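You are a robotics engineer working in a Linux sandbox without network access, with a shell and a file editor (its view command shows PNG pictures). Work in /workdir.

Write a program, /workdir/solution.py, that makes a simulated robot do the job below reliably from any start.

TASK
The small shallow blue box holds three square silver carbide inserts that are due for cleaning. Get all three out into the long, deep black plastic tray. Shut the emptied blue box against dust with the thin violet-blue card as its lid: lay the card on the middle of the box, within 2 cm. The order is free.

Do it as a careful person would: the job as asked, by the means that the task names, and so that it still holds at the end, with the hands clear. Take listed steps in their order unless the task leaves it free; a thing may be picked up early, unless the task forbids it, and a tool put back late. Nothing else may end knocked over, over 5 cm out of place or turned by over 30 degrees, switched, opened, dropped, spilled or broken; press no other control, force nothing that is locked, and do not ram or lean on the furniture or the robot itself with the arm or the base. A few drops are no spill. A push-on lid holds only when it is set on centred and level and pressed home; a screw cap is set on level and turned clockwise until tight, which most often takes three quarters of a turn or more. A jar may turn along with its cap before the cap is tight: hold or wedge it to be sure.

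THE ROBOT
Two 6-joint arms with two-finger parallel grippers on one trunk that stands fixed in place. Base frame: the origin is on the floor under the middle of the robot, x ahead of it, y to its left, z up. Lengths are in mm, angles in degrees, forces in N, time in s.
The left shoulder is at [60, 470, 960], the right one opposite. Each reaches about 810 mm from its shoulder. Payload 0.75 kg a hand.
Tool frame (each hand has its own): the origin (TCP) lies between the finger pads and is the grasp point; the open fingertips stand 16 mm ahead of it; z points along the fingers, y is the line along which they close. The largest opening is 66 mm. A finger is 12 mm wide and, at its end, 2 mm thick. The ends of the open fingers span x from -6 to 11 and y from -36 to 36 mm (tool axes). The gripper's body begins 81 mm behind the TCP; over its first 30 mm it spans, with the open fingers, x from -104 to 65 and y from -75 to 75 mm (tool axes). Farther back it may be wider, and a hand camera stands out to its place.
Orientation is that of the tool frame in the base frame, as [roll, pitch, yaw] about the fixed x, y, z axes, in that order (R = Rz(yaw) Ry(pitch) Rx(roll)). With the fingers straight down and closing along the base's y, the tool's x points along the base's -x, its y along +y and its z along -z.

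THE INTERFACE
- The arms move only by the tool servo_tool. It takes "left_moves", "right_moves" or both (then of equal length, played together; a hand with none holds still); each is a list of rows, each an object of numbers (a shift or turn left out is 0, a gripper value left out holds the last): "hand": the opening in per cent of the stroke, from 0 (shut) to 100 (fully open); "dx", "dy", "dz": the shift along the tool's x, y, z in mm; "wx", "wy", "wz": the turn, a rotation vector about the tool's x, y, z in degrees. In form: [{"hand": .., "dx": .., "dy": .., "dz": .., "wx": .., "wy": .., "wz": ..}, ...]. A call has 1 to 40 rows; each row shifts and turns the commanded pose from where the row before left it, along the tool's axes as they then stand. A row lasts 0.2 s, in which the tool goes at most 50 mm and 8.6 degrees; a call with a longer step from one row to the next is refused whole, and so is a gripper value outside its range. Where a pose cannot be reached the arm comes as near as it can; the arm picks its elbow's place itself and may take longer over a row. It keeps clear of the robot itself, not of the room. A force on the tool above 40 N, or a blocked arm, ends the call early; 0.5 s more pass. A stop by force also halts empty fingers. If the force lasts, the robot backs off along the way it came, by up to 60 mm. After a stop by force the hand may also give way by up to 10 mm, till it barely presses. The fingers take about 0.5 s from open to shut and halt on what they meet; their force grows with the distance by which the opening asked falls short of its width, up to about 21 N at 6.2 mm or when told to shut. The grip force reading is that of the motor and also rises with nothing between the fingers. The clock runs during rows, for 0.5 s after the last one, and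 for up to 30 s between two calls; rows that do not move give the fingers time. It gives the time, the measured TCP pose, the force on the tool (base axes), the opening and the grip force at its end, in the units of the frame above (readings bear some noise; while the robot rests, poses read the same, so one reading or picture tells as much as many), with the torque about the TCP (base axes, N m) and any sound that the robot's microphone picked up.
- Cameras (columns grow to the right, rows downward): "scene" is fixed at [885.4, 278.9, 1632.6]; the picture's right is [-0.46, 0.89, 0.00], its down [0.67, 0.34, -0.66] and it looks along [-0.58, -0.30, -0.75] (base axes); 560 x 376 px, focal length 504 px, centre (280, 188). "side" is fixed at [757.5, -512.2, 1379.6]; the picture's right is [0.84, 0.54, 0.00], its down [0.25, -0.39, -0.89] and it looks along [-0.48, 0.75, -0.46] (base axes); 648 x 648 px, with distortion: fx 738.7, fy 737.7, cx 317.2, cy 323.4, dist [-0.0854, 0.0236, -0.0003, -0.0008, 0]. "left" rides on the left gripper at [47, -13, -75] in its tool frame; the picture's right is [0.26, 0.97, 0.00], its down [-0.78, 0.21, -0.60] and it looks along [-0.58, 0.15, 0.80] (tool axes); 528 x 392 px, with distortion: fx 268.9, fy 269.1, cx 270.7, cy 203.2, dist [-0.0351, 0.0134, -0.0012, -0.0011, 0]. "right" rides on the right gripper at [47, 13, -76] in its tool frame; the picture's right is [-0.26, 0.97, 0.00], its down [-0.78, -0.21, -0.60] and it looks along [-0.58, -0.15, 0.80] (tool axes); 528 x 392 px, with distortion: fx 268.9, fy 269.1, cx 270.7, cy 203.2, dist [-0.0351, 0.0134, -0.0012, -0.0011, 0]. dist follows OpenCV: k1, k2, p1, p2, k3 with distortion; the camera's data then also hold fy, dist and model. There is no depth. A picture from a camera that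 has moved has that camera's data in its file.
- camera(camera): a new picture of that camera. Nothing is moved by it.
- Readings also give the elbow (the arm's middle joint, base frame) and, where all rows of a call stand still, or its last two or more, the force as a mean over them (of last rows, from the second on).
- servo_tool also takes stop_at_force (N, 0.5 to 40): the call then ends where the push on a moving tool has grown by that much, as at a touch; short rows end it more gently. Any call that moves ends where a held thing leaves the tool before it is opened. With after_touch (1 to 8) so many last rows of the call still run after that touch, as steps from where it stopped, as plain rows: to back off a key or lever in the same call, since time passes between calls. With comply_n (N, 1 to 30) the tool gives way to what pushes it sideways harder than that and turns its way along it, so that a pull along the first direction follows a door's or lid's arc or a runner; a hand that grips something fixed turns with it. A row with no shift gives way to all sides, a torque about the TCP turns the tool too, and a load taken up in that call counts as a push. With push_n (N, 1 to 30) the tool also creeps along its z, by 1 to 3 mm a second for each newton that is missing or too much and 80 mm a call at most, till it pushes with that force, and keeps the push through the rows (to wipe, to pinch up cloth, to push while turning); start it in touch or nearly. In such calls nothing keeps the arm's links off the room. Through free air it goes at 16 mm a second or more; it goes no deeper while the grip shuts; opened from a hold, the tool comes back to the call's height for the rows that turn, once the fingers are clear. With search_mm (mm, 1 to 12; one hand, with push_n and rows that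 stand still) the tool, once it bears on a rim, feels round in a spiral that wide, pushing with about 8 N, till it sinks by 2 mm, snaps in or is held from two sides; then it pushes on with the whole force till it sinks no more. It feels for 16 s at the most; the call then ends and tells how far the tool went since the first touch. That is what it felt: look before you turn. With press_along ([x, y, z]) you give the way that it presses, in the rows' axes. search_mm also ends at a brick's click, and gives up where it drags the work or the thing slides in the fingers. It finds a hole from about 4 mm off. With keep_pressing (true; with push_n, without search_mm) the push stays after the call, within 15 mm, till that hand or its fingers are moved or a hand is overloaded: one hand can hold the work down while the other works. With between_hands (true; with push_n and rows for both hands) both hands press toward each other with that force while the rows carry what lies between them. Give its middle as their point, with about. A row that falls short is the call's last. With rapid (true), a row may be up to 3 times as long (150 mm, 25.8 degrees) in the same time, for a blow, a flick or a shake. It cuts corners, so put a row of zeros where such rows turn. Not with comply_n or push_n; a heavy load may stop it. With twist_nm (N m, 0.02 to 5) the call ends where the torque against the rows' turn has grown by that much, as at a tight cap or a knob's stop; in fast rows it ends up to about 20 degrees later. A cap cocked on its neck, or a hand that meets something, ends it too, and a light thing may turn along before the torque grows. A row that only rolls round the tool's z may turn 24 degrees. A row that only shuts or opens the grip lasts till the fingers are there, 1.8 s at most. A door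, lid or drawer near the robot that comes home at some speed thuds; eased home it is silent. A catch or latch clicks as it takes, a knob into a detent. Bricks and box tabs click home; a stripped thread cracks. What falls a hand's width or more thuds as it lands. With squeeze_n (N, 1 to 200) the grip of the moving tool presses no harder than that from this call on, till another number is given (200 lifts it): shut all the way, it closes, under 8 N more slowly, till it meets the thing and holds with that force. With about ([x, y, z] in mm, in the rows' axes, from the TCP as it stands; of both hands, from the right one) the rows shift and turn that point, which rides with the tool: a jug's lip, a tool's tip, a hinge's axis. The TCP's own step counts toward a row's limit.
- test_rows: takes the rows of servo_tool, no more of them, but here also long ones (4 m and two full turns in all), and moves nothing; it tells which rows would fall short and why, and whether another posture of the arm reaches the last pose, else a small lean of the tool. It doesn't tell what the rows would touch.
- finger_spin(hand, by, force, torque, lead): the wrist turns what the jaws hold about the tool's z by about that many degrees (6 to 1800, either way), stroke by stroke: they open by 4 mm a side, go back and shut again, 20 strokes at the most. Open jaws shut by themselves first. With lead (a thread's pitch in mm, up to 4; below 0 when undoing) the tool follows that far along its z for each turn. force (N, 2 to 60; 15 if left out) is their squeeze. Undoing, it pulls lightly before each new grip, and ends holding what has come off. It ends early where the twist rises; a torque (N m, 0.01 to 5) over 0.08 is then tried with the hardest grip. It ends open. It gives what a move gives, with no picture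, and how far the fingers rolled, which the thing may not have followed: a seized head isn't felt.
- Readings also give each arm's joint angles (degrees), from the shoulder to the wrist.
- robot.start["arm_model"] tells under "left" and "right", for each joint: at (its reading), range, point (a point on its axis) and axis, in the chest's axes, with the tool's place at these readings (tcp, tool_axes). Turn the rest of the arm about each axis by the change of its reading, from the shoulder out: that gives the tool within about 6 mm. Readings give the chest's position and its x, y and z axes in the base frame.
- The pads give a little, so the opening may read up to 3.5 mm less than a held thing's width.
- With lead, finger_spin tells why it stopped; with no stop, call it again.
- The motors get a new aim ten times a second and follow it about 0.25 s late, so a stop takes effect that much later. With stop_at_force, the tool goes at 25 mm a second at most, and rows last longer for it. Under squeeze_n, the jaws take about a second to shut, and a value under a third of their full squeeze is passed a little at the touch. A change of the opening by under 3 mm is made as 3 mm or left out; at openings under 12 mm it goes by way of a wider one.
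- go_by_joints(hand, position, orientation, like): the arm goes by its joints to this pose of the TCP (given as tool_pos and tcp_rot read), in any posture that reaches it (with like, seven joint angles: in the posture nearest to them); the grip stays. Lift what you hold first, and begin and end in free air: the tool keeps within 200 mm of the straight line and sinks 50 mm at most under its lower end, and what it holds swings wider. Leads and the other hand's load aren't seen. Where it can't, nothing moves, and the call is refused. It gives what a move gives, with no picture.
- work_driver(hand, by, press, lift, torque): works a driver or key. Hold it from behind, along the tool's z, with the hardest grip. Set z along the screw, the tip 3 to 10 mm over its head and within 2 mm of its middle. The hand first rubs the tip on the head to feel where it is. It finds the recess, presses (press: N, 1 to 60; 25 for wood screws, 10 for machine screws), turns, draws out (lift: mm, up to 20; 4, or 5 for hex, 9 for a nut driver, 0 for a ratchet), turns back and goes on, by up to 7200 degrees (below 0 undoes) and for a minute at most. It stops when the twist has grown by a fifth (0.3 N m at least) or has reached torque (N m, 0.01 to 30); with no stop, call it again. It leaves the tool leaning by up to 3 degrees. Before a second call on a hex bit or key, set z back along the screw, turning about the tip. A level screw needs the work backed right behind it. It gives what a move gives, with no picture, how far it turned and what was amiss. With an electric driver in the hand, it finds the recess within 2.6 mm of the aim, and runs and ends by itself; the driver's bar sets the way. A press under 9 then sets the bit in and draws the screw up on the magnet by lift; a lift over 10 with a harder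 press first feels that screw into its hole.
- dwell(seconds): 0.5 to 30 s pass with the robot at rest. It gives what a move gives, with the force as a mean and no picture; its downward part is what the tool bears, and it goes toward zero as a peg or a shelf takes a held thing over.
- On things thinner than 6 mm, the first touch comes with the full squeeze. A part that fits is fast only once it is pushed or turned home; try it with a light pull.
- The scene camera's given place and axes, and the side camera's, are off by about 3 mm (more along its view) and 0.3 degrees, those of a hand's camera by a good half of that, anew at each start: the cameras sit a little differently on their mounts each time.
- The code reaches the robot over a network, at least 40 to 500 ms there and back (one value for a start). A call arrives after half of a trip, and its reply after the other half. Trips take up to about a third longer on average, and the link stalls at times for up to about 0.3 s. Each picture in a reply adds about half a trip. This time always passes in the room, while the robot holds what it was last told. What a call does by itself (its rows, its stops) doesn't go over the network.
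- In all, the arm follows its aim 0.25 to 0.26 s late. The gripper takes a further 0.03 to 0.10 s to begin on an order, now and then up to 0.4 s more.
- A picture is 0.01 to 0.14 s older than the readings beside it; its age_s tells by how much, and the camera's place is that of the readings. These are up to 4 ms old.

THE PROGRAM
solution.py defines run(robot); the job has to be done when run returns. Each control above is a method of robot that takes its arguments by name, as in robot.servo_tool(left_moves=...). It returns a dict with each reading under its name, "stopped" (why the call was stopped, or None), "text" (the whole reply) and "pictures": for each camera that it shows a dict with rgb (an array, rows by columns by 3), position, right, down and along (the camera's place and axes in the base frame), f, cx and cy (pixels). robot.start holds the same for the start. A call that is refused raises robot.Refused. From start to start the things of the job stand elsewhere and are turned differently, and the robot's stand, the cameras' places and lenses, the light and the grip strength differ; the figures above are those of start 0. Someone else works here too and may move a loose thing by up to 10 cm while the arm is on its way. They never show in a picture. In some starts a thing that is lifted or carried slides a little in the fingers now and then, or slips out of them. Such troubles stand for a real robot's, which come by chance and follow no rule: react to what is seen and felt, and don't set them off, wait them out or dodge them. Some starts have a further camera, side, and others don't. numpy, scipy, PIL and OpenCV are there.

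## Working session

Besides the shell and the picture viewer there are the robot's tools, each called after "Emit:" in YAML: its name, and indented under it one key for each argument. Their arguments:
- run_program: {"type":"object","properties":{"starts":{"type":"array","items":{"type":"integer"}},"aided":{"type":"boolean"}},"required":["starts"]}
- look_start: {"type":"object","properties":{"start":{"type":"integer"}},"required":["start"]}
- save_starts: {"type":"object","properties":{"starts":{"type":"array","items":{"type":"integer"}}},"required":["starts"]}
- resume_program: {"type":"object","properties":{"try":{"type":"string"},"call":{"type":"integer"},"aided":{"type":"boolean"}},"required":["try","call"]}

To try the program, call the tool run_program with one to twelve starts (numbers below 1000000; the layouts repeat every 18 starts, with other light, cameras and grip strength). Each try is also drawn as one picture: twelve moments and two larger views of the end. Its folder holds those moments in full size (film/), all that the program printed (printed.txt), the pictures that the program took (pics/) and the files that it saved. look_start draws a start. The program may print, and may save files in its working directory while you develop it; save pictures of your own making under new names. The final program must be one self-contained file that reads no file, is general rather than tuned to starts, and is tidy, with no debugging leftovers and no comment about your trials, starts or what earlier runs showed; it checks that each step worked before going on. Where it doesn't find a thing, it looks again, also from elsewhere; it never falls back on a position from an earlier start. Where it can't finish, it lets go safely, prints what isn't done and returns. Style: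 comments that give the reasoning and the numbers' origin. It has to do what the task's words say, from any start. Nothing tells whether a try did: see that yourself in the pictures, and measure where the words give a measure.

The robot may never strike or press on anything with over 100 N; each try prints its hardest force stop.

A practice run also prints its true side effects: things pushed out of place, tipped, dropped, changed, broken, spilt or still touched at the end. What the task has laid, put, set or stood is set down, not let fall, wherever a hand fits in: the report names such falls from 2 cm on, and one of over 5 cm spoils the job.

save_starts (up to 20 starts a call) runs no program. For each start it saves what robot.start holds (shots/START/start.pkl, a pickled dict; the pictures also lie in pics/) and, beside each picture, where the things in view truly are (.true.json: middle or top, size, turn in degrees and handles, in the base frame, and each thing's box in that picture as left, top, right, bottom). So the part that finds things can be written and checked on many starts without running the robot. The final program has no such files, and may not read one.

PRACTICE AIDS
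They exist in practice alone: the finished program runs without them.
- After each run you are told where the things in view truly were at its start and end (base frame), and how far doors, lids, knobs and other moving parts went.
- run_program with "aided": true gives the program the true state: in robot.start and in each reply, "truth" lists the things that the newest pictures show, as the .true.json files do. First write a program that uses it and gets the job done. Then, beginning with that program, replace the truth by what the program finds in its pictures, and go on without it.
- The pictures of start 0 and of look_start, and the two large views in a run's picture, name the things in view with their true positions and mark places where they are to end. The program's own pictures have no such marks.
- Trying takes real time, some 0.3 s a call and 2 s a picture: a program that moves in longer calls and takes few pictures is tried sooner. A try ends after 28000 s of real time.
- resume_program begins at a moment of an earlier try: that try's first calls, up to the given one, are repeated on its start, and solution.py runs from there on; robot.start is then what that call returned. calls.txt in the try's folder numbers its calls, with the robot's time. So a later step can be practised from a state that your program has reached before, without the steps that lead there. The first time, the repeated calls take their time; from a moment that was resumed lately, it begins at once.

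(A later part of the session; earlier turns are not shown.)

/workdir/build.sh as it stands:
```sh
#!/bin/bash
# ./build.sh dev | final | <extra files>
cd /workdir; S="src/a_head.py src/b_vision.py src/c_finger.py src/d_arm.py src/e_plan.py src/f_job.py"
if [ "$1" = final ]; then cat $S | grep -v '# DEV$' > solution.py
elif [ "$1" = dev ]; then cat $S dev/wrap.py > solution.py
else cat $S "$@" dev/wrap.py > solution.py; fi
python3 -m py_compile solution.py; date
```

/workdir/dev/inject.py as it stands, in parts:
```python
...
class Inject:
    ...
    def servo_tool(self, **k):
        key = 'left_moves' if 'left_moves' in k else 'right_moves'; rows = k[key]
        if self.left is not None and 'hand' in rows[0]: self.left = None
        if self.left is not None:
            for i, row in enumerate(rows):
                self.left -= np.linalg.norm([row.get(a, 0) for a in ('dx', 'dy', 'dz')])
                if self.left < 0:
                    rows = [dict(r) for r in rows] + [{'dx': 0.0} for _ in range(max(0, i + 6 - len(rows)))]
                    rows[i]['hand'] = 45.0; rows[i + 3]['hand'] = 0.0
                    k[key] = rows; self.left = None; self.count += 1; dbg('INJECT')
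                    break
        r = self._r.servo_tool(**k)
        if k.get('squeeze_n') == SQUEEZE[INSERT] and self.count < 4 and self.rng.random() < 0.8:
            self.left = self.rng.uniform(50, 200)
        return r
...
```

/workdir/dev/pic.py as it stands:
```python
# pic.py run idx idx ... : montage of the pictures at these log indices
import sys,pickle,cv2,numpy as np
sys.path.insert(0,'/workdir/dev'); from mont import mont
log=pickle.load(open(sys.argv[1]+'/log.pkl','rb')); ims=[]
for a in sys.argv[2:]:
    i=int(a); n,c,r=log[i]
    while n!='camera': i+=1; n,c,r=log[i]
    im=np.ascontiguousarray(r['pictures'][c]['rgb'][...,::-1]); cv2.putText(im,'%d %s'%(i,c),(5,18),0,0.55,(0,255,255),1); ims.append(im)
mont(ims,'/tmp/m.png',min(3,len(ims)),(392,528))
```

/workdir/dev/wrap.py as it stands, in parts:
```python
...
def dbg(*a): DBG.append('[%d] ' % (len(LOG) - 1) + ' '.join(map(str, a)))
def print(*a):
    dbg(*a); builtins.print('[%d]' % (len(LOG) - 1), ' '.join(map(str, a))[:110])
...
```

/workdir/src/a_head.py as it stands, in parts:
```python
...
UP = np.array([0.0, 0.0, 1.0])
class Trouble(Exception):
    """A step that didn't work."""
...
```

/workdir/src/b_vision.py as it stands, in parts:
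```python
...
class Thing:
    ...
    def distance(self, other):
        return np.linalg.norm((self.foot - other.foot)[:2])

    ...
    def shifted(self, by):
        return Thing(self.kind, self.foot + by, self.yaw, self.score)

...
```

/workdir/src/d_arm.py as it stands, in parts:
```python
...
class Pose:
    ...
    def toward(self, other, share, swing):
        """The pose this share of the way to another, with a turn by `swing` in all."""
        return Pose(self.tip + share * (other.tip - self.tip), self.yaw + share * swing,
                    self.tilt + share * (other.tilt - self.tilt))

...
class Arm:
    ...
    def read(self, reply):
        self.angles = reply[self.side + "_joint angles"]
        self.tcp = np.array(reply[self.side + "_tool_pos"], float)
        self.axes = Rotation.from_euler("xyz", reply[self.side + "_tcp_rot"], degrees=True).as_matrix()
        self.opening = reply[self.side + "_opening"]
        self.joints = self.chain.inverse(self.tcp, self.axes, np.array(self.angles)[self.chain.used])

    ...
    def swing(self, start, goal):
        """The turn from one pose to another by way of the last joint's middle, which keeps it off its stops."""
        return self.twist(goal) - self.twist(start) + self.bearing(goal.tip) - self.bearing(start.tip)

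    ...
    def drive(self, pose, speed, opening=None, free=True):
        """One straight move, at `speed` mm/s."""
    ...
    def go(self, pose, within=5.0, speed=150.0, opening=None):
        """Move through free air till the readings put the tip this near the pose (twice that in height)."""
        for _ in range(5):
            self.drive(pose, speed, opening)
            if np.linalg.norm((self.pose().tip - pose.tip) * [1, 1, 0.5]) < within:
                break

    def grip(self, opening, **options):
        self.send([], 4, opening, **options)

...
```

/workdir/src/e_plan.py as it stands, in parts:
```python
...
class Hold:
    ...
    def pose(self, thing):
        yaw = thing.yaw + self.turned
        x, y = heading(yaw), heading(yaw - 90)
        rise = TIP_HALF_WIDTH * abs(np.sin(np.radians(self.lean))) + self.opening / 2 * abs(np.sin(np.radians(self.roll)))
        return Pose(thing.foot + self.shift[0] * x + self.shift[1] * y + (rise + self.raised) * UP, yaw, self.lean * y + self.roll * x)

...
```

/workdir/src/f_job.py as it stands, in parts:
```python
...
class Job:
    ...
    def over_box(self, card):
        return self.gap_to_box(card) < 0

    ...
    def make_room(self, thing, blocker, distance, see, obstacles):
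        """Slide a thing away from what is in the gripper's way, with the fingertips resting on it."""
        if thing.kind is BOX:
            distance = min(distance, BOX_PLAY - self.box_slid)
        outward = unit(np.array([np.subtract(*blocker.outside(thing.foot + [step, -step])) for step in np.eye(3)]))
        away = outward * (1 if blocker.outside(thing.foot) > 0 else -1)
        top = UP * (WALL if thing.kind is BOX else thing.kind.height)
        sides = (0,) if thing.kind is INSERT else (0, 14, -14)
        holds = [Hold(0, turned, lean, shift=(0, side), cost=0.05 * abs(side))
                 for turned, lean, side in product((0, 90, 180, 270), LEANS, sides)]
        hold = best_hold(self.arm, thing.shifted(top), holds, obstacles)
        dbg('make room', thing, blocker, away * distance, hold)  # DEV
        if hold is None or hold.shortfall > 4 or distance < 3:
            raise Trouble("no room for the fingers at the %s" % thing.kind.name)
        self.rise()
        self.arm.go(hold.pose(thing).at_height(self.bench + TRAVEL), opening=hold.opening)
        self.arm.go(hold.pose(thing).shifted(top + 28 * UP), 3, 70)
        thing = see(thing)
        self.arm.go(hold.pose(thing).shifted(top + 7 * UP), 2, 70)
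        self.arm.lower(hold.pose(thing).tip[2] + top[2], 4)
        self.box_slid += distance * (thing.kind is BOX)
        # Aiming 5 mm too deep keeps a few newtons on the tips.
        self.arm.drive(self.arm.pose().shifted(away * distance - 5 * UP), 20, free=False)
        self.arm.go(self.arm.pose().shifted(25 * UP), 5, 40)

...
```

```bash
cd /workdir && python3 - <<'EOF'
p='src/f_job.py'; s=open(p).read()
s=s.replace('''        # Aiming 5 mm too deep keeps a few newtons on the tips.
        self.arm.drive(self.arm.pose().shifted(away * distance - 5 * UP), 20, free=False)
''','''        # Aiming 5 mm too deep keeps a few newtons on the tips. A leaning card sinks as it slides.
        sink = 5 + max(thing.foot[2] - self.bench, 0) / 2
        self.arm.drive(self.arm.pose().shifted(away * distance - sink * UP), 20, free=False)
''')
open(p,'w').write(s)
EOF
cat > dev/injcard.py <<'EOF'


# ---- practice only: let the held card fall on its way, near the box
_carry, _route = Job.carry_card, low_route
COUNT, CUT = [0], [False]
def low_route(arm, start, goal, points, tray):
    route = _route(arm, start, goal, points, tray)
    if route and CUT[0]:
        rng = np.random.default_rng(int(arm.tcp[0] * 100) + SEED)
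        share = max(1 - rng.uniform(12, 75) / route[0].distance(goal), 0)
        route[1] = route[0].toward(goal, share, arm.swing(route[0], goal))
        dbg('INJECT', route[1].tip - goal.tip)
    return route
def _carry2(self, goal):
    CUT[0] = self.over_box(goal) and COUNT[0] < 2
    _carry(self, goal)
    if CUT[0]:
        COUNT[0] += 1
        self.arm.grip(66); self.arm.go(self.arm.pose().shifted(20 * UP)); self.arm.grip(0)
        raise Trouble('injected')
Job.carry_card = _carry2
SEED = 0
EOF
sed -i 's/self.count < 4 and self.rng.random() < 0.8/self.count < 2 and self.rng.random() < 0.8/; s/self.rng.uniform(50, 200)/self.rng.uniform(110, 190)/' dev/inject.py; ./build.sh dev/inject.py dev/injcard.py
```

```text
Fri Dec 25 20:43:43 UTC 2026
```

Emit:
run_program:
  starts: [0,7,16,2,5,13]

```text
start 0: the program ran to its end; ended at 703 s after 465 calls; force stops 0; side effects: none; picture: runs/014_start0/film.png
truly, at the start (base frame, mm): carbide insert middle [440.0, 6.0, 885.0], turned -90.0 degrees; green wet grinder trough middle [560.0, 30.0, 914.0], turned 0.0 degrees; carbide insert middle [445.0, 45.0, 885.0], turned -90.0 degrees; carbide insert middle [440.0, 30.0, 885.0], turned -90.0 degrees; diamond hone card middle [528.0, 228.0, 882.0], turned -90.0 degrees; insert tray middle [440.0, 30.0, 888.0], turned -90.0 degrees; beech blank middle [474.0, -230.0, 900.0], turned -85.0 degrees; wax tin lid middle [604.0, -250.0, 916.0], turned -90.0 degrees; wax tin middle [604.0, -250.0, 899.0], turned -90.0 degrees
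truly, at the end (base frame, mm): carbide insert middle [547.0, 142.0, 885.0], turned 174.0 degrees; green wet grinder trough middle [560.0, 30.0, 914.0], turned 0.0 degrees; carbide insert middle [582.0, 109.0, 885.0], turned 89.0 degrees; carbide insert middle [577.0, 50.0, 885.0], turned -178.0 degrees; diamond hone card middle [436.0, 19.0, 898.0], turned -90.0 degrees; insert tray middle [435.0, 18.0, 888.0], turned -90.0 degrees; beech blank middle [474.0, -230.0, 900.0], turned -85.0 degrees; wax tin lid middle [604.0, -250.0, 916.0], turned -90.0 degrees; wax tin middle [604.0, -250.0, 899.0], turned -90.0 degrees
[27] Trying again: the insert isn't in the fingers
[54] Trying again: a move didn't finish: stopped in row 6 (left hand): the held thing left the tool; the commanded 
[81] Trying again: the insert isn't in the fingers
[109] Trying again: a move didn't finish: stopped in row 3 (left hand): the held thing left the tool; the commanded 
[195] Trying again: a move didn't finish: stopped in row 9 (left hand): the held thing left the tool; the commanded 
[239] Trying again: injected
[309] Trying again: injected
[325] Trying again: a move didn't finish: stopped in row 3 (left hand): the held thing left the tool; the commanded 
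[385] Trying again: a move didn't finish: stopped in row 6 (left hand): the held thing left the tool; the commanded 
[465] The inserts lie in the tray and the card lies on the box.

start 7: the program ran to its end; ended at 734 s after 470 calls; force stops 0; side effects: none; picture: runs/014_start7/film.png
truly, at the start (base frame, mm): carbide insert middle [340.0, -94.0, 885.0], turned -90.0 degrees; green wet grinder trough middle [460.0, -70.0, 914.0], turned 0.0 degrees; carbide insert middle [345.0, -55.0, 885.0], turned -90.0 degrees; carbide insert middle [340.0, -70.0, 885.0], turned -90.0 degrees; diamond hone card middle [369.0, 154.0, 882.0], turned -90.0 degrees; insert tray middle [340.0, -70.0, 888.0], turned -90.0 degrees; beech blank middle [374.0, -330.0, 900.0], turned -85.0 degrees; polishing block middle [584.0, 40.0, 896.0], turned -5.0 degrees; wax tin lid middle [504.0, -350.0, 916.0], turned -90.0 degrees; wax tin middle [504.0, -350.0, 899.0], turned -90.0 degrees; sanding block middle [584.0, -250.0, 895.0], turned -5.0 degrees; walnut panel middle [609.0, -90.0, 889.0], turned -90.0 degrees; worn carbide insert middle [579.0, 370.0, 954.0], turned -108.0 degrees; star wrench middle [690.0, 160.0, 889.0], turned -90.0 degrees
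truly, at the end (base frame, mm): green wet grinder trough middle [456.0, -70.0, 914.0], turned -1.0 degrees; carbide insert middle [458.0, -93.0, 885.0], turned 178.0 degrees; carbide insert middle [456.0, -121.0, 885.0], turned -92.0 degrees; diamond hone card middle [335.0, -79.0, 898.0], turned -90.0 degrees; insert tray middle [335.0, -75.0, 888.0], turned -90.0 degrees; beech blank middle [374.0, -330.0, 900.0], turned -85.0 degrees; wax tin lid middle [504.0, -350.0, 916.0], turned -90.0 degrees; wax tin middle [504.0, -350.0, 899.0], turned -90.0 degrees; worn carbide insert middle [579.0, 370.0, 954.0], turned -108.0 degrees; helical cutterhead middle [579.0, 380.0, 923.0], turned -90.0 degrees; cutterhead cradle middle [579.0, 370.0, 903.0], turned -90.0 degrees; wooden mallet middle [494.0, -510.0, 910.0], turned 2.0 degrees; sanding block middle [584.0, -250.0, 895.0], turned -5.0 degrees; beeswax puck middle [614.0, -370.0, 891.0], turned -90.0 degrees
[27] Trying again: the insert isn't in the fingers
[51]    SOUND 51 ['heard: thud']
[51] Trying again: the insert isn't in the fingers
[77] Trying again: a move didn't finish: stopped in row 8 (right hand): the held thing left the tool; the commanded
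[134] Trying again: a move didn't finish: stopped in row 6 (right hand): the held thing left the tool; the commanded
[217] Trying again: a move didn't finish: stopped in row 7 (left hand): the held thing left the tool; the commanded 
[246] Trying again: a move didn't finish: stopped in row 6 (left hand): the held thing left the tool; the commanded 
[276] Trying again: injected
[346] Trying again: the card isn't in the fingers
[382] Trying again: injected
[470] The inserts lie in the tray and the card lies on the box.

start 16: the program ran to its end; ended at 528 s after 365 calls; force stops 0; side effects: none; picture: runs/014_start16/film.png
truly, at the start (base frame, mm): carbide insert middle [440.0, -44.0, 885.0], turned -90.0 degrees; green wet grinder trough middle [560.0, -20.0, 914.0], turned 0.0 degrees; carbide insert middle [445.0, -5.0, 885.0], turned -90.0 degrees; carbide insert middle [440.0, -20.0, 885.0], turned -90.0 degrees; diamond hone card middle [553.0, 179.0, 882.0], turned -90.0 degrees; insert tray middle [440.0, -20.0, 888.0], turned -90.0 degrees; beech blank middle [474.0, -280.0, 900.0], turned -85.0 degrees; wax tin lid middle [604.0, -300.0, 916.0], turned -90.0 degrees
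truly, at the end (base frame, mm): 
[35] Trying again: the insert isn't in the fingers
[59] Trying again: the insert isn't in the fingers
[95] Trying again: a move didn't finish: stopped in row 7 (right hand): the held thing left the tool; the commanded
[219] Trying again: injected
[280] Trying again: injected
[365] Not done: only 2 of the 3 inserts were seen in the tray

start 2: the program ran to its end; ended at 498 s after 353 calls; force stops 0; side effects: none; picture: runs/014_start2/film.png
truly, at the start (base frame, mm): carbide insert middle [290.0, -144.0, 885.0], turned -90.0 degrees; green wet grinder trough middle [410.0, -120.0, 914.0], turned 0.0 degrees; carbide insert middle [295.0, -105.0, 885.0], turned -90.0 degrees; carbide insert middle [290.0, -120.0, 885.0], turned -90.0 degrees; diamond hone card middle [249.0, -2.0, 882.0], turned -90.0 degrees; insert tray middle [290.0, -120.0, 888.0], turned -90.0 degrees; beech blank middle [324.0, -380.0, 900.0], turned -85.0 degrees; wax tin lid middle [454.0, -400.0, 916.0], turned -90.0 degrees; worn carbide insert middle [529.0, 320.0, 954.0], turned -108.0 degrees; insert screw middle [529.0, 320.0, 951.0], turned -90.0 degrees; wax tin middle [454.0, -400.0, 899.0], turned -90.0 degrees; helical cutterhead middle [529.0, 330.0, 923.0], turned -90.0 degrees; sanding block middle [534.0, -300.0, 895.0], turned -5.0 degrees; waterstone middle [524.0, 610.0, 898.0], turned -90.0 degrees; cutterhead cradle middle [529.0, 320.0, 903.0], turned -90.0 degrees; walnut panel middle [559.0, -140.0, 889.0], turned -90.0 degrees
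truly, at the end (base frame, mm): green wet grinder trough middle [417.0, -120.0, 914.0], turned 0.0 degrees; carbide insert middle [423.0, -80.0, 885.0], turned 179.0 degrees; carbide insert middle [416.0, -121.0, 885.0], turned -91.0 degrees; diamond hone card middle [281.0, -130.0, 898.0], turned 90.0 degrees; insert tray middle [279.0, -126.0, 888.0], turned -89.0 degrees; beech blank middle [324.0, -380.0, 900.0], turned -85.0 degrees; wax tin lid middle [454.0, -400.0, 916.0], turned -90.0 degrees; wax tin middle [454.0, -400.0, 899.0], turned -90.0 degrees; worn carbide insert middle [529.0, 320.0, 954.0], turned -108.0 degrees; insert screw middle [529.0, 320.0, 951.0], turned -90.0 degrees; helical cutterhead middle [529.0, 330.0, 923.0], turned -90.0 degrees; cutterhead cradle middle [529.0, 320.0, 903.0], turned -90.0 degrees; sanding block middle [534.0, -300.0, 895.0], turned -5.0 degrees; wooden mallet middle [444.0, -560.0, 910.0], turned 2.0 degrees; beeswax puck middle [564.0, -420.0, 891.0], turned -90.0 degrees; waterstone middle [524.0, 610.0, 898.0], turned -90.0 degrees
[25] Trying again: the insert isn't in the fingers
[46]    SOUND 46 ['heard: thud']
[46] Trying again: the insert isn't in the fingers
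[191] Trying again: injected
[254] Trying again: injected
[307] Trying again: the card isn't in the fingers
[353] The inserts lie in the tray and the card lies on the box.

start 5: the program ran to its end; ended at 700 s after 407 calls; force stops 0; side effects: none; picture: runs/014_start5/film.png
truly, at the start (base frame, mm): carbide insert middle [440.0, 6.0, 885.0], turned -90.0 degrees; green wet grinder trough middle [562.0, 111.0, 914.0], turned -176.0 degrees; carbide insert middle [445.0, 45.0, 885.0], turned -90.0 degrees; carbide insert middle [440.0, 30.0, 885.0], turned -90.0 degrees; diamond hone card middle [457.0, 178.0, 882.0], turned -90.0 degrees; insert tray middle [440.0, 30.0, 888.0], turned -90.0 degrees; beech blank middle [474.0, -230.0, 900.0], turned -85.0 degrees; wax tin lid middle [604.0, -250.0, 916.0], turned -90.0 degrees
truly, at the end (base frame, mm): carbide insert middle [561.0, 151.0, 885.0], turned -84.0 degrees; green wet grinder trough middle [558.0, 110.0, 914.0], turned -175.0 degrees; carbide insert middle [560.0, 183.0, 885.0], turned -85.0 degrees; carbide insert middle [571.0, 98.0, 885.0], turned -82.0 degrees; diamond hone card middle [444.0, 16.0, 898.0], turned -88.0 degrees; insert tray middle [445.0, 17.0, 888.0], turned -88.0 degrees; beech blank middle [474.0, -230.0, 900.0], turned -85.0 degrees; wax tin lid middle [604.0, -250.0, 916.0], turned -90.0 degrees
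[27] Trying again: the insert isn't in the fingers
[56] Trying again: the insert isn't in the fingers
[218] Trying again: the card isn't in the fingers
[248] Trying again: injected
[332] Trying again: injected
[407] The inserts lie in the tray and the card lies on the box.

start 13: the program ran to its end; ended at 1308 s after 776 calls; force stops 0; side effects: none; picture: runs/014_start13/film.png
truly, at the start (base frame, mm): carbide insert middle [390.0, 6.0, 885.0], turned -90.0 degrees; green wet grinder trough middle [510.0, 43.0, 914.0], turned -2.0 degrees; carbide insert middle [395.0, 45.0, 885.0], turned -90.0 degrees; carbide insert middle [390.0, 30.0, 885.0], turned -90.0 degrees; diamond hone card middle [399.0, 181.0, 882.0], turned -90.0 degrees; insert tray middle [390.0, 30.0, 888.0], turned -90.0 degrees; beech blank middle [424.0, -230.0, 900.0], turned -85.0 degrees; wax tin lid middle [554.0, -250.0, 916.0], turned -90.0 degrees; wax tin middle [554.0, -250.0, 899.0], turned -90.0 degrees; sanding block middle [634.0, -150.0, 895.0], turned -5.0 degrees; polishing block middle [634.0, 140.0, 896.0], turned -5.0 degrees
truly, at the end (base frame, mm): carbide insert middle [513.0, 64.0, 885.0], turned 179.0 degrees; green wet grinder trough middle [508.0, 43.0, 914.0], turned -2.0 degrees; carbide insert middle [516.0, 119.0, 885.0], turned 178.0 degrees; carbide insert middle [515.0, 115.0, 888.0], turned -2.0 degrees; diamond hone card middle [388.0, 38.0, 898.0], turned -90.0 degrees; insert tray middle [386.0, 25.0, 888.0], turned -90.0 degrees; beech blank middle [424.0, -230.0, 900.0], turned -85.0 degrees; wax tin lid middle [554.0, -250.0, 916.0], turned -90.0 degrees; wax tin middle [554.0, -250.0, 899.0], turned -90.0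 degrees; worn carbide insert middle [629.0, 470.0, 954.0], turned -108.0 degrees; wooden mallet middle [544.0, -410.0, 910.0], turned 2.0 degrees; helical cutterhead middle [629.0, 480.0, 923.0], turned -90.0 degrees
[24] Trying again: the insert isn't in the fingers
[54] Trying again: the insert isn't in the fingers
[129] Trying again: a move didn't finish: stopped in row 4 (left hand): the held thing left the tool; the commanded 
[171] Trying again: a move didn't finish: stopped in row 4 (left hand): the held thing left the tool; the commanded 
[225] Trying again: a move didn't finish: stopped in row 4 (left hand): the held thing left the tool; the commanded 
[272] Trying again: a move didn't finish: stopped in row 4 (left hand): the held thing left the tool; the commanded 
[309] Trying again: a move didn't finish: stopped in row 4 (left hand): the held thing left the tool; the commanded 
[355] Trying again: a move didn't finish: stopped in row 4 (left hand): the held thing left the tool; the commanded 
[402] Trying again: a move didn't finish: stopped in row 4 (left hand): the held thing left the tool; the commanded 
[448] Trying again: a move didn't finish: stopped in row 4 (left hand): the held thing left the tool; the commanded 
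[498] Trying again: a move didn't finish: stopped in row 4 (left hand): the held thing left the tool; the commanded 
[540] Trying again: a move didn't finish: stopped in row 4 (left hand): the held thing left the tool; the commanded 
[571] Trying again: a move didn't finish: stopped in row 4 (left hand): the held thing left the tool; the commanded 
[607] Trying again: a move didn't finish: stopped in row 4 (left hand): the held thing left the tool; the commanded 
[714] Trying again: injected
[770] Trying again: injected
[776] Not done: only 2 of the 3 inserts were seen in the tray
```

```bash
cd /workdir && grep -v -E 'scale|hover|lid err|in hand|cand| fit |lower' runs/014_start13/dbg.txt | awk -F'[][]' '($2>=20 && $2<=275)' | cut -c1-210 | head -90
```

```text
[20]   down: off [-1.4 -0.4 -0.9] tilt [-0.1  0.3  0. ]
[21]   grip 14.1
[23] drop hold(op 22 turn 0 lean 10 roll 7 shift [-70.  -8.] up 0 cost 2.2 short 0.0 None) [526.5 117.7 883.4]
[23] INJECT
[24] Trying again: the insert isn't in the fingers
[30]     tray tray at (512.5, 45.5, 881.8), turned -94.3 0.98 wrong 0.00
[30]     in tray [] 0
[34]     tray tray at (511.0, 43.5, 881.7), turned -94.4 0.96 wrong 0.00
[34]     in tray [] 0
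[36]     tray tray at (510.2, 43.5, 881.7), turned -94.2 0.87 wrong 0.00
[36]     in tray [] 0
[38]     tray tray at (509.0, 43.7, 881.7), turned -94.6 0.96 wrong 0.00
[38]     in tray [] 0
[38] take insert at (387.8, 29.5, 885.7), turned -1.9 hold(op 23 turn 270 lean 10 roll 0 shift [1.4 0. ] up 0 cost 0.5 short 0.1 insert)
[50]   down: off [-0.8  0.9 -0.7] tilt [0.5 0.4 0. ]
[51]   grip 14.1
[53] drop hold(op 22 turn 0 lean 10 roll 7 shift [-70.  -8.] up 0 cost 2.0 short 0.0 None) [522.6 112.8 883.9]
[53] INJECT
[54] Trying again: the insert isn't in the fingers
[60]     tray tray at (513.1, 48.9, 881.7), turned -94.4 0.97 wrong 0.00
[60]     in tray [] 0
[64]     tray tray at (511.3, 47.2, 882.0), turned -94.4 0.97 wrong 0.00
[64]     in tray [] 0
[66]     tray tray at (510.0, 41.6, 882.0), turned -94.3 0.88 wrong 0.00
[66]     in tray [] 0
[68]     tray tray at (508.9, 43.9, 882.0), turned -94.7 0.95 wrong 0.00
[68]     in tray [] 0
[68] take insert at (396.2, 41.2, 886.0), turned 72.8 hold(op 23 turn 90 lean -5 roll 0 shift [1.3 0. ] up 0 cost 1.5 short 0.0 None)
[83]   down: off [-1.5 -1.6 -0.9] tilt [-0.   0.5  0. ]
[84]   grip 14.6
[86] drop hold(op 22 turn 180 lean -10 roll -7 shift [75.  3.] up 0 cost 3.1 short 0.0 None) [518.  118.4 884.2]
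[88]     tray tray at (508.2, 43.2, 881.0), turned -95.3 0.87 wrong 0.00
[88]     in tray [] 0
[100]     tray tray at (507.6, 44.5, 881.0), turned -94.3 0.96 wrong 0.04
[100]     in tray [insert at (517.9, 117.3, 885.0), turned 85.2] 1
[104]     tray tray at (507.4, 44.0, 882.6), turned -94.3 0.96 wrong 0.05
[104]     in tray [insert at (516.1, 115.4, 886.6), turned 84.5] 1
[106]     tray tray at (508.5, 43.0, 882.6), turned -94.0 0.87 wrong 0.03
[106]     in tray [insert at (523.4, 119.8, 886.6), turned 85.3] 1
[108]     tray tray at (508.3, 44.0, 882.6), turned -94.3 0.96 wrong 0.05
[108]     in tray [insert at (517.5, 116.3, 886.6), turned 85.5] 1
[112]     tray tray at (510.1, 42.0, 882.6), turned -94.5 0.84 wrong 0.00
[112] take insert at (432.9, 28.0, 881.4), turned -2.0 hold(op 23 turn 180 lean -20 roll 0 shift [-2.9  0. ] up 0 cost 2.1 short 0.0 None)
[126]   down: off [-1.1  3.5 -1. ] tilt [0.6 0.2 0. ]
[127]   grip 13.8
[128]    STOPPED 128 stopped in row 4 (left hand): the held thing left the tool; the commanded pose is now the measured one
[129] Trying again: a move didn't finish: stopped in row 4 (left hand): the held thing left the tool; the commanded pose is now the measured one
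[138]     tray tray at (509.0, 43.0, 881.9), turned -94.0 0.97 wrong 0.03
[138]     in tray [insert at (520.5, 116.0, 885.9), turned 85.3] 1
[142]     tray tray at (507.0, 44.0, 882.1), turned -94.4 0.96 wrong 0.04
[142]     in tray [insert at (516.2, 118.4, 886.1), turned -2.3] 1
[144]     tray tray at (509.3, 43.7, 882.1), turned -94.0 0.90 wrong 0.02
[144]     in tray [insert at (521.9, 117.2, 886.1), turned 84.9] 1
[146]     tray tray at (507.6, 43.7, 882.1), turned -94.3 0.96 wrong 0.05
[146]     in tray [insert at (516.6, 118.6, 886.1), turned -2.6] 1
[150]     tray tray at (510.1, 43.4, 882.1), turned -94.4 0.84 wrong 0.00
[150] take insert at (432.1, 28.9, 881.6), turned -1.6 hold(op 23 turn 180 lean -20 roll 0 shift [-2.9  0. ] up 0 cost 2.1 short 0.0 None)
[168]   down: off [ 0.8 -0.6 -1.1] tilt [ 0.4 -0.   0. ]
[169]   grip 13.8
[170]    STOPPED 170 stopped in row 4 (left hand): the held thing left the tool; the commanded pose is now the measured one
[171] Trying again: a move didn't finish: stopped in row 4 (left hand): the held thing left the tool; the commanded pose is now the measured one
[178]     tray tray at (507.9, 43.1, 882.0), turned -94.1 0.98 wrong 0.03
[178]     in tray [insert at (520.7, 116.2, 886.0), turned 85.5] 1
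[182]     tray tray at (507.1, 43.7, 881.9), turned -94.3 0.95 wrong 0.05
[182]     in tray [insert at (516.4, 114.9, 885.9), turned 85.1] 1
[184]     tray tray at (509.4, 42.6, 881.9), turned -94.0 0.88 wrong 0.02
[184]     in tray [insert at (522.6, 117.3, 885.9), turned -2.5] 1
[186]     tray tray at (508.0, 43.7, 881.9), turned -94.3 0.95 wrong 0.05
[186]     in tray [insert at (517.0, 118.5, 885.9), turned -2.4] 1
[190]     tray tray at (511.0, 43.4, 881.9), turned -94.3 0.83 wrong 0.00
[190] take insert at (432.7, 25.7, 881.8), turned -1.8 hold(op 23 turn 180 lean -20 roll 0 shift [-2.9  0. ] up 0 cost 2.2 short 0.0 None)
[222]   down: off [-0.7 -0.  -1. ] tilt [0.8 0.4 0. ]
[223]   grip 13.8
[224]    STOPPED 224 stopped in row 4 (left hand): the held thing left the tool; the commanded pose is now the measured one
[225] Trying again: a move didn't finish: stopped in row 4 (left hand): the held thing left the tool; the commanded pose is now the measured one
[232]     tray tray at (509.7, 43.4, 881.9), turned -94.1 0.98 wrong 0.03
[232]     in tray [insert at (521.1, 116.2, 885.9), turned 86.5] 1
[236]     tray tray at (506.8, 43.8, 881.9), turned -94.3 0.95 wrong 0.05
[236]     in tray [insert at (515.4, 114.3, 885.9), turned 84.8] 1
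[238]     tray tray at (509.1, 43.0, 881.9), turned -94.0 0.89 wrong 0.02
[238]     in tray [insert at (522.4, 117.3, 885.9), turned 85.5] 1
[240]     tray tray at (507.7, 43.8, 881.9), turned -94.3 0.96 wrong 0.05
[240]     in tray [insert at (516.9, 119.0, 885.9), turned -3.1] 1
[244]     tray tray at (511.2, 43.4, 881.9), turned -94.3 0.83 wrong 0.00
[244] take insert at (433.1, 24.2, 881.7), turned -0.0 hold(op 23 turn 180 lean -20 roll 0 shift [-2.9  0. ] up 0 cost 2.3 short 0.0 None)
[269]   down: off [-1.4 -0.  -0.9] tilt [0.7 0.2 0. ]
[270]   grip 13.8
[271]    STOPPED 271 stopped in row 4 (left hand): the held thing left the tool; the commanded pose is now the measured one
[272] Trying again: a move didn't finish: stopped in row 4 (left hand): the held thing left the tool; the commanded pose is now the measured one
```

```bash
cd /workdir && grep -v -E 'scale|hover|lid err|in hand| fit |lower' runs/014_start16/dbg.txt | awk -F'[][]' '($2>=90 && $2<=195)' | cut -c1-180 | head -80
```

```text
[91]       cand insert at (452.5, -1.8, 883.3), turned 80.0 41 -> [453.3  -1.2 883.3] 88 0.9
[91]       cand insert at (448.8, -31.8, 883.3), turned 80.0 38 -> [448.8 -31.8 883.3] 80 0.0
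[91]   down: off [-1.7 -1.3 -0.8] tilt [1.4 0.4 0. ]
[92]   grip 13.8
[94]    STOPPED 94 stopped in row 7 (right hand): the held thing left the tool; the commanded pose is now the measured one
[95] Trying again: a move didn't finish: stopped in row 7 (right hand): the held thing left the tool; the commanded pose is now the measured one
[101]     tray tray at (560.1, -22.3, 879.0), turned -91.9 0.89 wrong 0.03
[101]       cand insert at (528.6, -74.8, 883.0), turned 40.0 74 -> [529.  -74.6 883. ] 38 1.0
[101]     in tray [insert at (529.0, -74.6, 883.0), turned 38.1] 1
[103]       cand insert at (450.1, -6.2, 882.7), turned 0.0 46 -> [450.5  -6.4 882.7] -2 1.0
[105]     tray tray at (556.7, -21.8, 878.7), turned -92.0 0.91 wrong 0.02
[105]       cand insert at (528.2, -74.3, 882.7), turned 40.0 79 -> [528.2 -74.4 882.7] 38 1.0
[105]     in tray [insert at (528.2, -74.4, 882.7), turned 38.1] 1
[107]     tray tray at (558.9, -20.5, 878.7), turned -92.1 0.91 wrong 0.03
[107]       cand insert at (531.2, -75.2, 882.7), turned 40.0 85 -> [530.8 -75.3 882.7] 38 1.0
[107]     in tray [insert at (530.8, -75.3, 882.7), turned 37.8] 1
[109]     tray tray at (554.5, -19.8, 878.7), turned -91.7 0.83 wrong 0.02
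[109]       cand insert at (526.0, -74.5, 882.7), turned 40.0 72 -> [525.8 -74.4 882.7] 39 0.89
[109]     in tray [insert at (525.8, -74.4, 882.7), turned 38.8] 1
[109] take insert at (450.5, -6.4, 882.7), turned -1.7 hold(op 23 turn 180 lean -25 roll -3 shift [-3.6  0. ] up 0 cost 4.0 short 0.0 None)
[116]       cand insert at (451.1, -3.4, 883.5), turned 0.0 50 -> [451.1  -3.4 883.5] -2 1.0
[118]       cand insert at (450.9, -3.1, 883.5), turned 0.0 42 -> [451.7  -3.1 883.5] -2 1.0
[124]       cand insert at (452.5, -1.3, 883.1), turned 0.0 42 -> [453.3  -1.5 883.1] -2 1.0
[124]   down: off [ 1.5 -1.7 -0.4] tilt [-0.3 -0.6  0. ]
[125]   grip 14.1
[127] drop hold(op 22 turn 0 lean -5 roll 20 shift [ 85.  -23.7] up 0 cost 9.6 short 0.3 tray) [ 575.5 -105.5  882.9]
[129]     tray tray at (560.3, -19.1, 879.1), turned -92.1 0.92 wrong 0.06
[129]       cand insert at (531.8, -69.4, 883.1), turned 40.0 91 -> [531.9 -69.7 883.1] 37 1.0
[129]     in tray [insert at (531.9, -69.7, 883.1), turned 37.4] 1
[138]    DESYNC [-0.1  1.4 -9.5  0.6  7.4 -1.6]
[143]     tray tray at (559.8, -19.2, 879.1), turned -92.3 0.98 wrong 0.08
[143]       cand insert at (531.3, -73.9, 883.1), turned 40.0 89 -> [531.2 -74.  883.1] 38 1.0
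[143]       cand insert at (581.6, -113.7, 883.1), turned 80.0 72 -> [ 581.1 -113.8  883.1] 84 1.0
[143]     in tray [insert at (531.2, -74.0, 883.1), turned 37.6, insert at (581.1, -113.8, 883.1), turned 84.4] 2
[147]     tray tray at (562.3, -19.9, 879.1), turned -92.3 0.87 wrong 0.09
[147]       cand insert at (531.6, -73.9, 883.1), turned 40.0 86 -> [531.5 -74.2 883.1] 38 1.0
[147]       cand insert at (581.8, -113.6, 883.1), turned 80.0 67 -> [ 581.5 -114.   883.1] 85 1.0
[147]     in tray [insert at (531.5, -74.2, 883.1), turned 37.5, insert at (581.5, -114.0, 883.1), turned 85.1] 2
[149]     tray tray at (561.3, -20.0, 879.1), turned -92.2 0.94 wrong 0.08
[149]       cand insert at (531.3, -74.7, 883.1), turned 40.0 85 -> [531.6 -74.4 883.1] 37 1.0
[149]       cand insert at (582.3, -114.5, 883.1), turned 80.0 69 -> [ 581.7 -114.2  883.1] 85 1.0
[149]     in tray [insert at (531.6, -74.4, 883.1), turned 37.4, insert at (581.7, -114.2, 883.1), turned 84.8] 2
[151]     tray tray at (553.8, -20.3, 879.1), turned -91.9 0.82 wrong 0.03
[151]       cand insert at (577.0, -113.3, 883.1), turned 80.0 69 -> [ 576.8 -113.3  883.1] 85 1.0
[151]       cand insert at (526.8, -74.3, 883.1), turned 40.0 65 -> [526.8 -73.9 883.1] 38 0.83
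[151]     in tray [insert at (576.8, -113.3, 883.1), turned 85.1, insert at (526.8, -73.9, 883.1), turned 37.6] 2
[157]       cand insert at (370.2, -22.6, 879.1), turned 80.0 11 -> [370.2 -22.6 879.1] 80 0.0
[157]       cand insert at (355.9, -18.8, 879.1), turned 80.0 11 -> [355.9 -18.8 879.1] 80 0.0
[178]     tray tray at (557.1, -28.2, 883.4), turned -95.5 0.92 wrong 0.02
[178]       cand insert at (524.1, -79.2, 887.4), turned 30.0 73 -> [524.3 -79.2 887.4] 34 0.85
[178]     in tray [insert at (524.3, -79.2, 887.4), turned 33.9] 2
[180] card plan (hold(op 64 turn 0 lean 30 roll 0 shift [3. 0.] up 0 cost 3.0 short 0.0 None), hold(op 61 turn 0 lean 30 roll 0 shift [3. 0.] up 0 cost 39.7 short 8.2 tray))
[180] make room box at (447.6, -24.3, 883.3), turned -95.5 tray at (557.1, -28.2, 883.4), turned -95.5 [-13.2   1.3   0. ] hold(op 0 turn 0 lean 30 roll 0 shift [0 0] up 0 cost 3.7
[192]    DESYNC [ 0.2 -0.8 -2.4 -0.3  1.1  0.8]
```

```bash
cd /workdir && cat > dev/lifts.py <<'EOF'
import re,sys,glob
for f in sorted(sum((glob.glob('runs/%s_*/dbg.txt'%r) for r in sys.argv[1:]),[])):
    L=open(f).read().split('\n'); i=0
    for i,l in enumerate(L):
        m=re.match(r'\[(\d+)\] take insert at \(([^)]*)\), turned (\S+) hold\((.*) up',l)
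        if not m: continue
        sc=[];grip=None;out='?';off=''
        for k in range(i+1,len(L)):
            x=L[k]
            if 'take ' in x and 'hold(' in x: break
            if 'down: off' in x: off=x.split('off')[1].split('tilt')[0]
            if ' grip ' in x: grip=x.split()[-1]
            if 'INJECT' in x: out='inj';break
            if 'Trying again' in x: out=x.split('again: ')[1][:48].replace("a move didn't finish: stopped in",'')+(' (after drop plan)' if out=='drop' else '');break
            if '] drop hold' in x: out='drop'
            if out=='drop' and 'lower z' in x: out='ok';break
        if out not in('ok','inj') or '-a' in sys.argv: print(f[5:-8],m[1],m[2],m[4],off,grip,out)
EOF
python3 dev/lifts.py 011 012 013 014 | grep -v 'no longer' | cut -c1-190
```

```text
012_start7 30 337.7, -95.9, 881.0 op 23 turn 180 lean 0 roll 0 shift [0. 0.]  [-0.5  0.6 -0.6]  14.2  row 6 (right ha
012_start7 111 338.1, -56.3, 881.6 op 23 turn 90 lean 0 roll 0 shift [0. 0.]  [ 0.5 -0.4 -1.4]  14.1  row 5 (right ha
012_start8 176 363.5, -27.1, 883.8 op 28 turn 112.5 lean -10 roll 0 shift [2.6 0. ]  [ 1.7 -0.4 -1.9]  16.1 the insert isn't in the fingers
012_start8 196 364.6, -31.4, 884.1 op 28 turn 112.5 lean -10 roll 0 shift [0.6 0. ]  [ 1.4  0.6 -1.7]  16.3 the insert isn't in the fingers
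012_start8 214 365.8, -35.1, 883.5 op 28 turn 112.5 lean -10 roll 0 shift [2.6 0. ]  [ 0.7 -0.4 -1.5]  17.4  row 4 (right ha
013_start0 145 456.7, 32.3, 884.1 op 23 turn 180 lean -30 roll 0 shift [-2.3  0. ]  [-0.1 -0.5 -0.7]  14.0  row 12 (left ha (after drop plan)
013_start7 52 337.1, -96.3, 882.4 op 23 turn 270 lean 5 roll 0 shift [0.7 0. ]  [1.1 1.2 0.3]  14.3  row 7 (right ha (after drop plan)
013_start7 197 373.6, -81.9, 878.3 op 20 turn 90 lean -30 roll 0 shift [-4.3  0. ]  [ 2.  -0.5 -2.2]  14.3  row 18 (right h (after drop plan)
013_start7 231 383.3, -94.6, 877.9 op 28 turn 67.5 lean -25 roll 3 shift [0.4 0. ]  [-0.5 -0.1 -5.9]  13.8  row 4 (right ha
013_start9 156 435.3, 16.3, 879.2 op 23 turn 180 lean -20 roll 0 shift [-2.9  0. ]  [ 2.2  1.3 -1. ]  13.7  row 3 (left han
013_start9 196 437.6, 14.4, 878.8 op 23 turn 180 lean -25 roll 0 shift [-3.6  0. ]  [-1.4  0.2 -1. ]  13.9  row 4 (left han
013_start9 263 438.1, 11.1, 878.6 op 23 turn 180 lean -25 roll 0 shift [-1.6  0. ]  [-0.4  0.4 -1.1]  13.7  row 4 (left han
013_start9 295 437.5, 10.1, 879.0 op 23 turn 180 lean -25 roll 0 shift [-1.6  0. ]  [-0.5  0.8 -1. ]  13.9  row 20 (left ha (after drop plan)
014_start0 36 441.2, 38.3, 884.1 op 23 turn 270 lean 15 roll 0 shift [2.1 0. ]  [-0.3  0.  -0.6]  14.0  row 6 (left han
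014_start0 90 440.7, 12.7, 884.7 op 23 turn 270 lean 25 roll 0 shift [3.6 0. ]  [-0.5  0.3 -0.9]  14.0  row 3 (left han (after drop plan)
014_start13 112 432.9, 28.0, 881.4 op 23 turn 180 lean -20 roll 0 shift [-2.9  0. ]  [-1.1  3.5 -1. ]  13.8  row 4 (left han
014_start13 150 432.1, 28.9, 881.6 op 23 turn 180 lean -20 roll 0 shift [-2.9  0. ]  [ 0.8 -0.6 -1.1]  13.8  row 4 (left han
014_start13 190 432.7, 25.7, 881.8 op 23 turn 180 lean -20 roll 0 shift [-2.9  0. ]  [-0.7 -0.  -1. ]  13.8  row 4 (left han
014_start13 244 433.1, 24.2, 881.7 op 23 turn 180 lean -20 roll 0 shift [-2.9  0. ]  [-1.4 -0.  -0.9]  13.8  row 4 (left han
014_start13 291 433.1, 25.0, 881.7 op 23 turn 180 lean -20 roll 0 shift [-2.9  0. ]  [ 0.9  1.7 -1.1]  13.8  row 4 (left han
014_start13 328 433.0, 25.8, 881.8 op 23 turn 180 lean -20 roll 0 shift [-2.9  0. ]  [-1.8  0.1 -1.1]  13.8  row 4 (left han
014_start13 375 433.0, 23.8, 881.6 op 23 turn 180 lean -20 roll 0 shift [-2.9  0. ]  [-0.1  0.2 -1.1]  13.8  row 4 (left han
014_start13 421 432.4, 22.9, 881.4 op 23 turn 180 lean -20 roll 0 shift [-2.9  0. ]  [ 0.7  1.5 -1.1]  13.8  row 4 (left han
014_start13 468 432.5, 22.6, 881.5 op 23 turn 180 lean -20 roll 0 shift [-2.9  0. ]  [ 0.7 -0.1 -1.1]  13.8  row 4 (left han
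014_start13 517 433.0, 20.4, 881.5 op 23 turn 180 lean -20 roll 0 shift [-2.9  0. ]  [ 1.  -0.6 -1. ]  13.8  row 4 (left han
014_start13 559 433.6, 17.3, 881.6 op 23 turn 180 lean -25 roll 0 shift [-3.6  0. ]  [ 1.5  1.  -1.1]  13.8  row 4 (left han
014_start13 590 433.4, 18.6, 881.4 op 23 turn 180 lean -20 roll 0 shift [-2.9  0. ]  [-0.2 -0.4 -0.9]  13.8  row 4 (left han
014_start16 69 448.1, -32.9, 883.0 op 23 turn 90 lean -25 roll 0 shift [-3.6  0. ]  [-1.7 -1.3 -0.8]  13.8  row 7 (right ha
014_start7 59 338.1, -96.1, 881.9 op 23 turn 180 lean 0 roll 0 shift [0. 0.]  [ 0.9  0.7 -0.1]  14.1  row 8 (right ha (after drop plan)
014_start7 116 337.7, -58.1, 882.6 op 23 turn 90 lean 0 roll 0 shift [0. 0.]  [ 0.1 -0.2 -0.7]  14.0  row 6 (right ha (after drop plan)
```

```bash
cd /workdir && python3 dev/pic.py runs/014_start13 112 126 130 ; cp /tmp/m.png /tmp/m1.png; python3 dev/pic.py runs/014_start16 145 149 153 155 159 161; python3 -c "
import cv2,numpy as np
cv2.imwrite('/tmp/m.png',np.vstack([cv2.imread('/tmp/m1.png'),cv2.imread('/tmp/m.png')]))"
```

```text
(no output)
```

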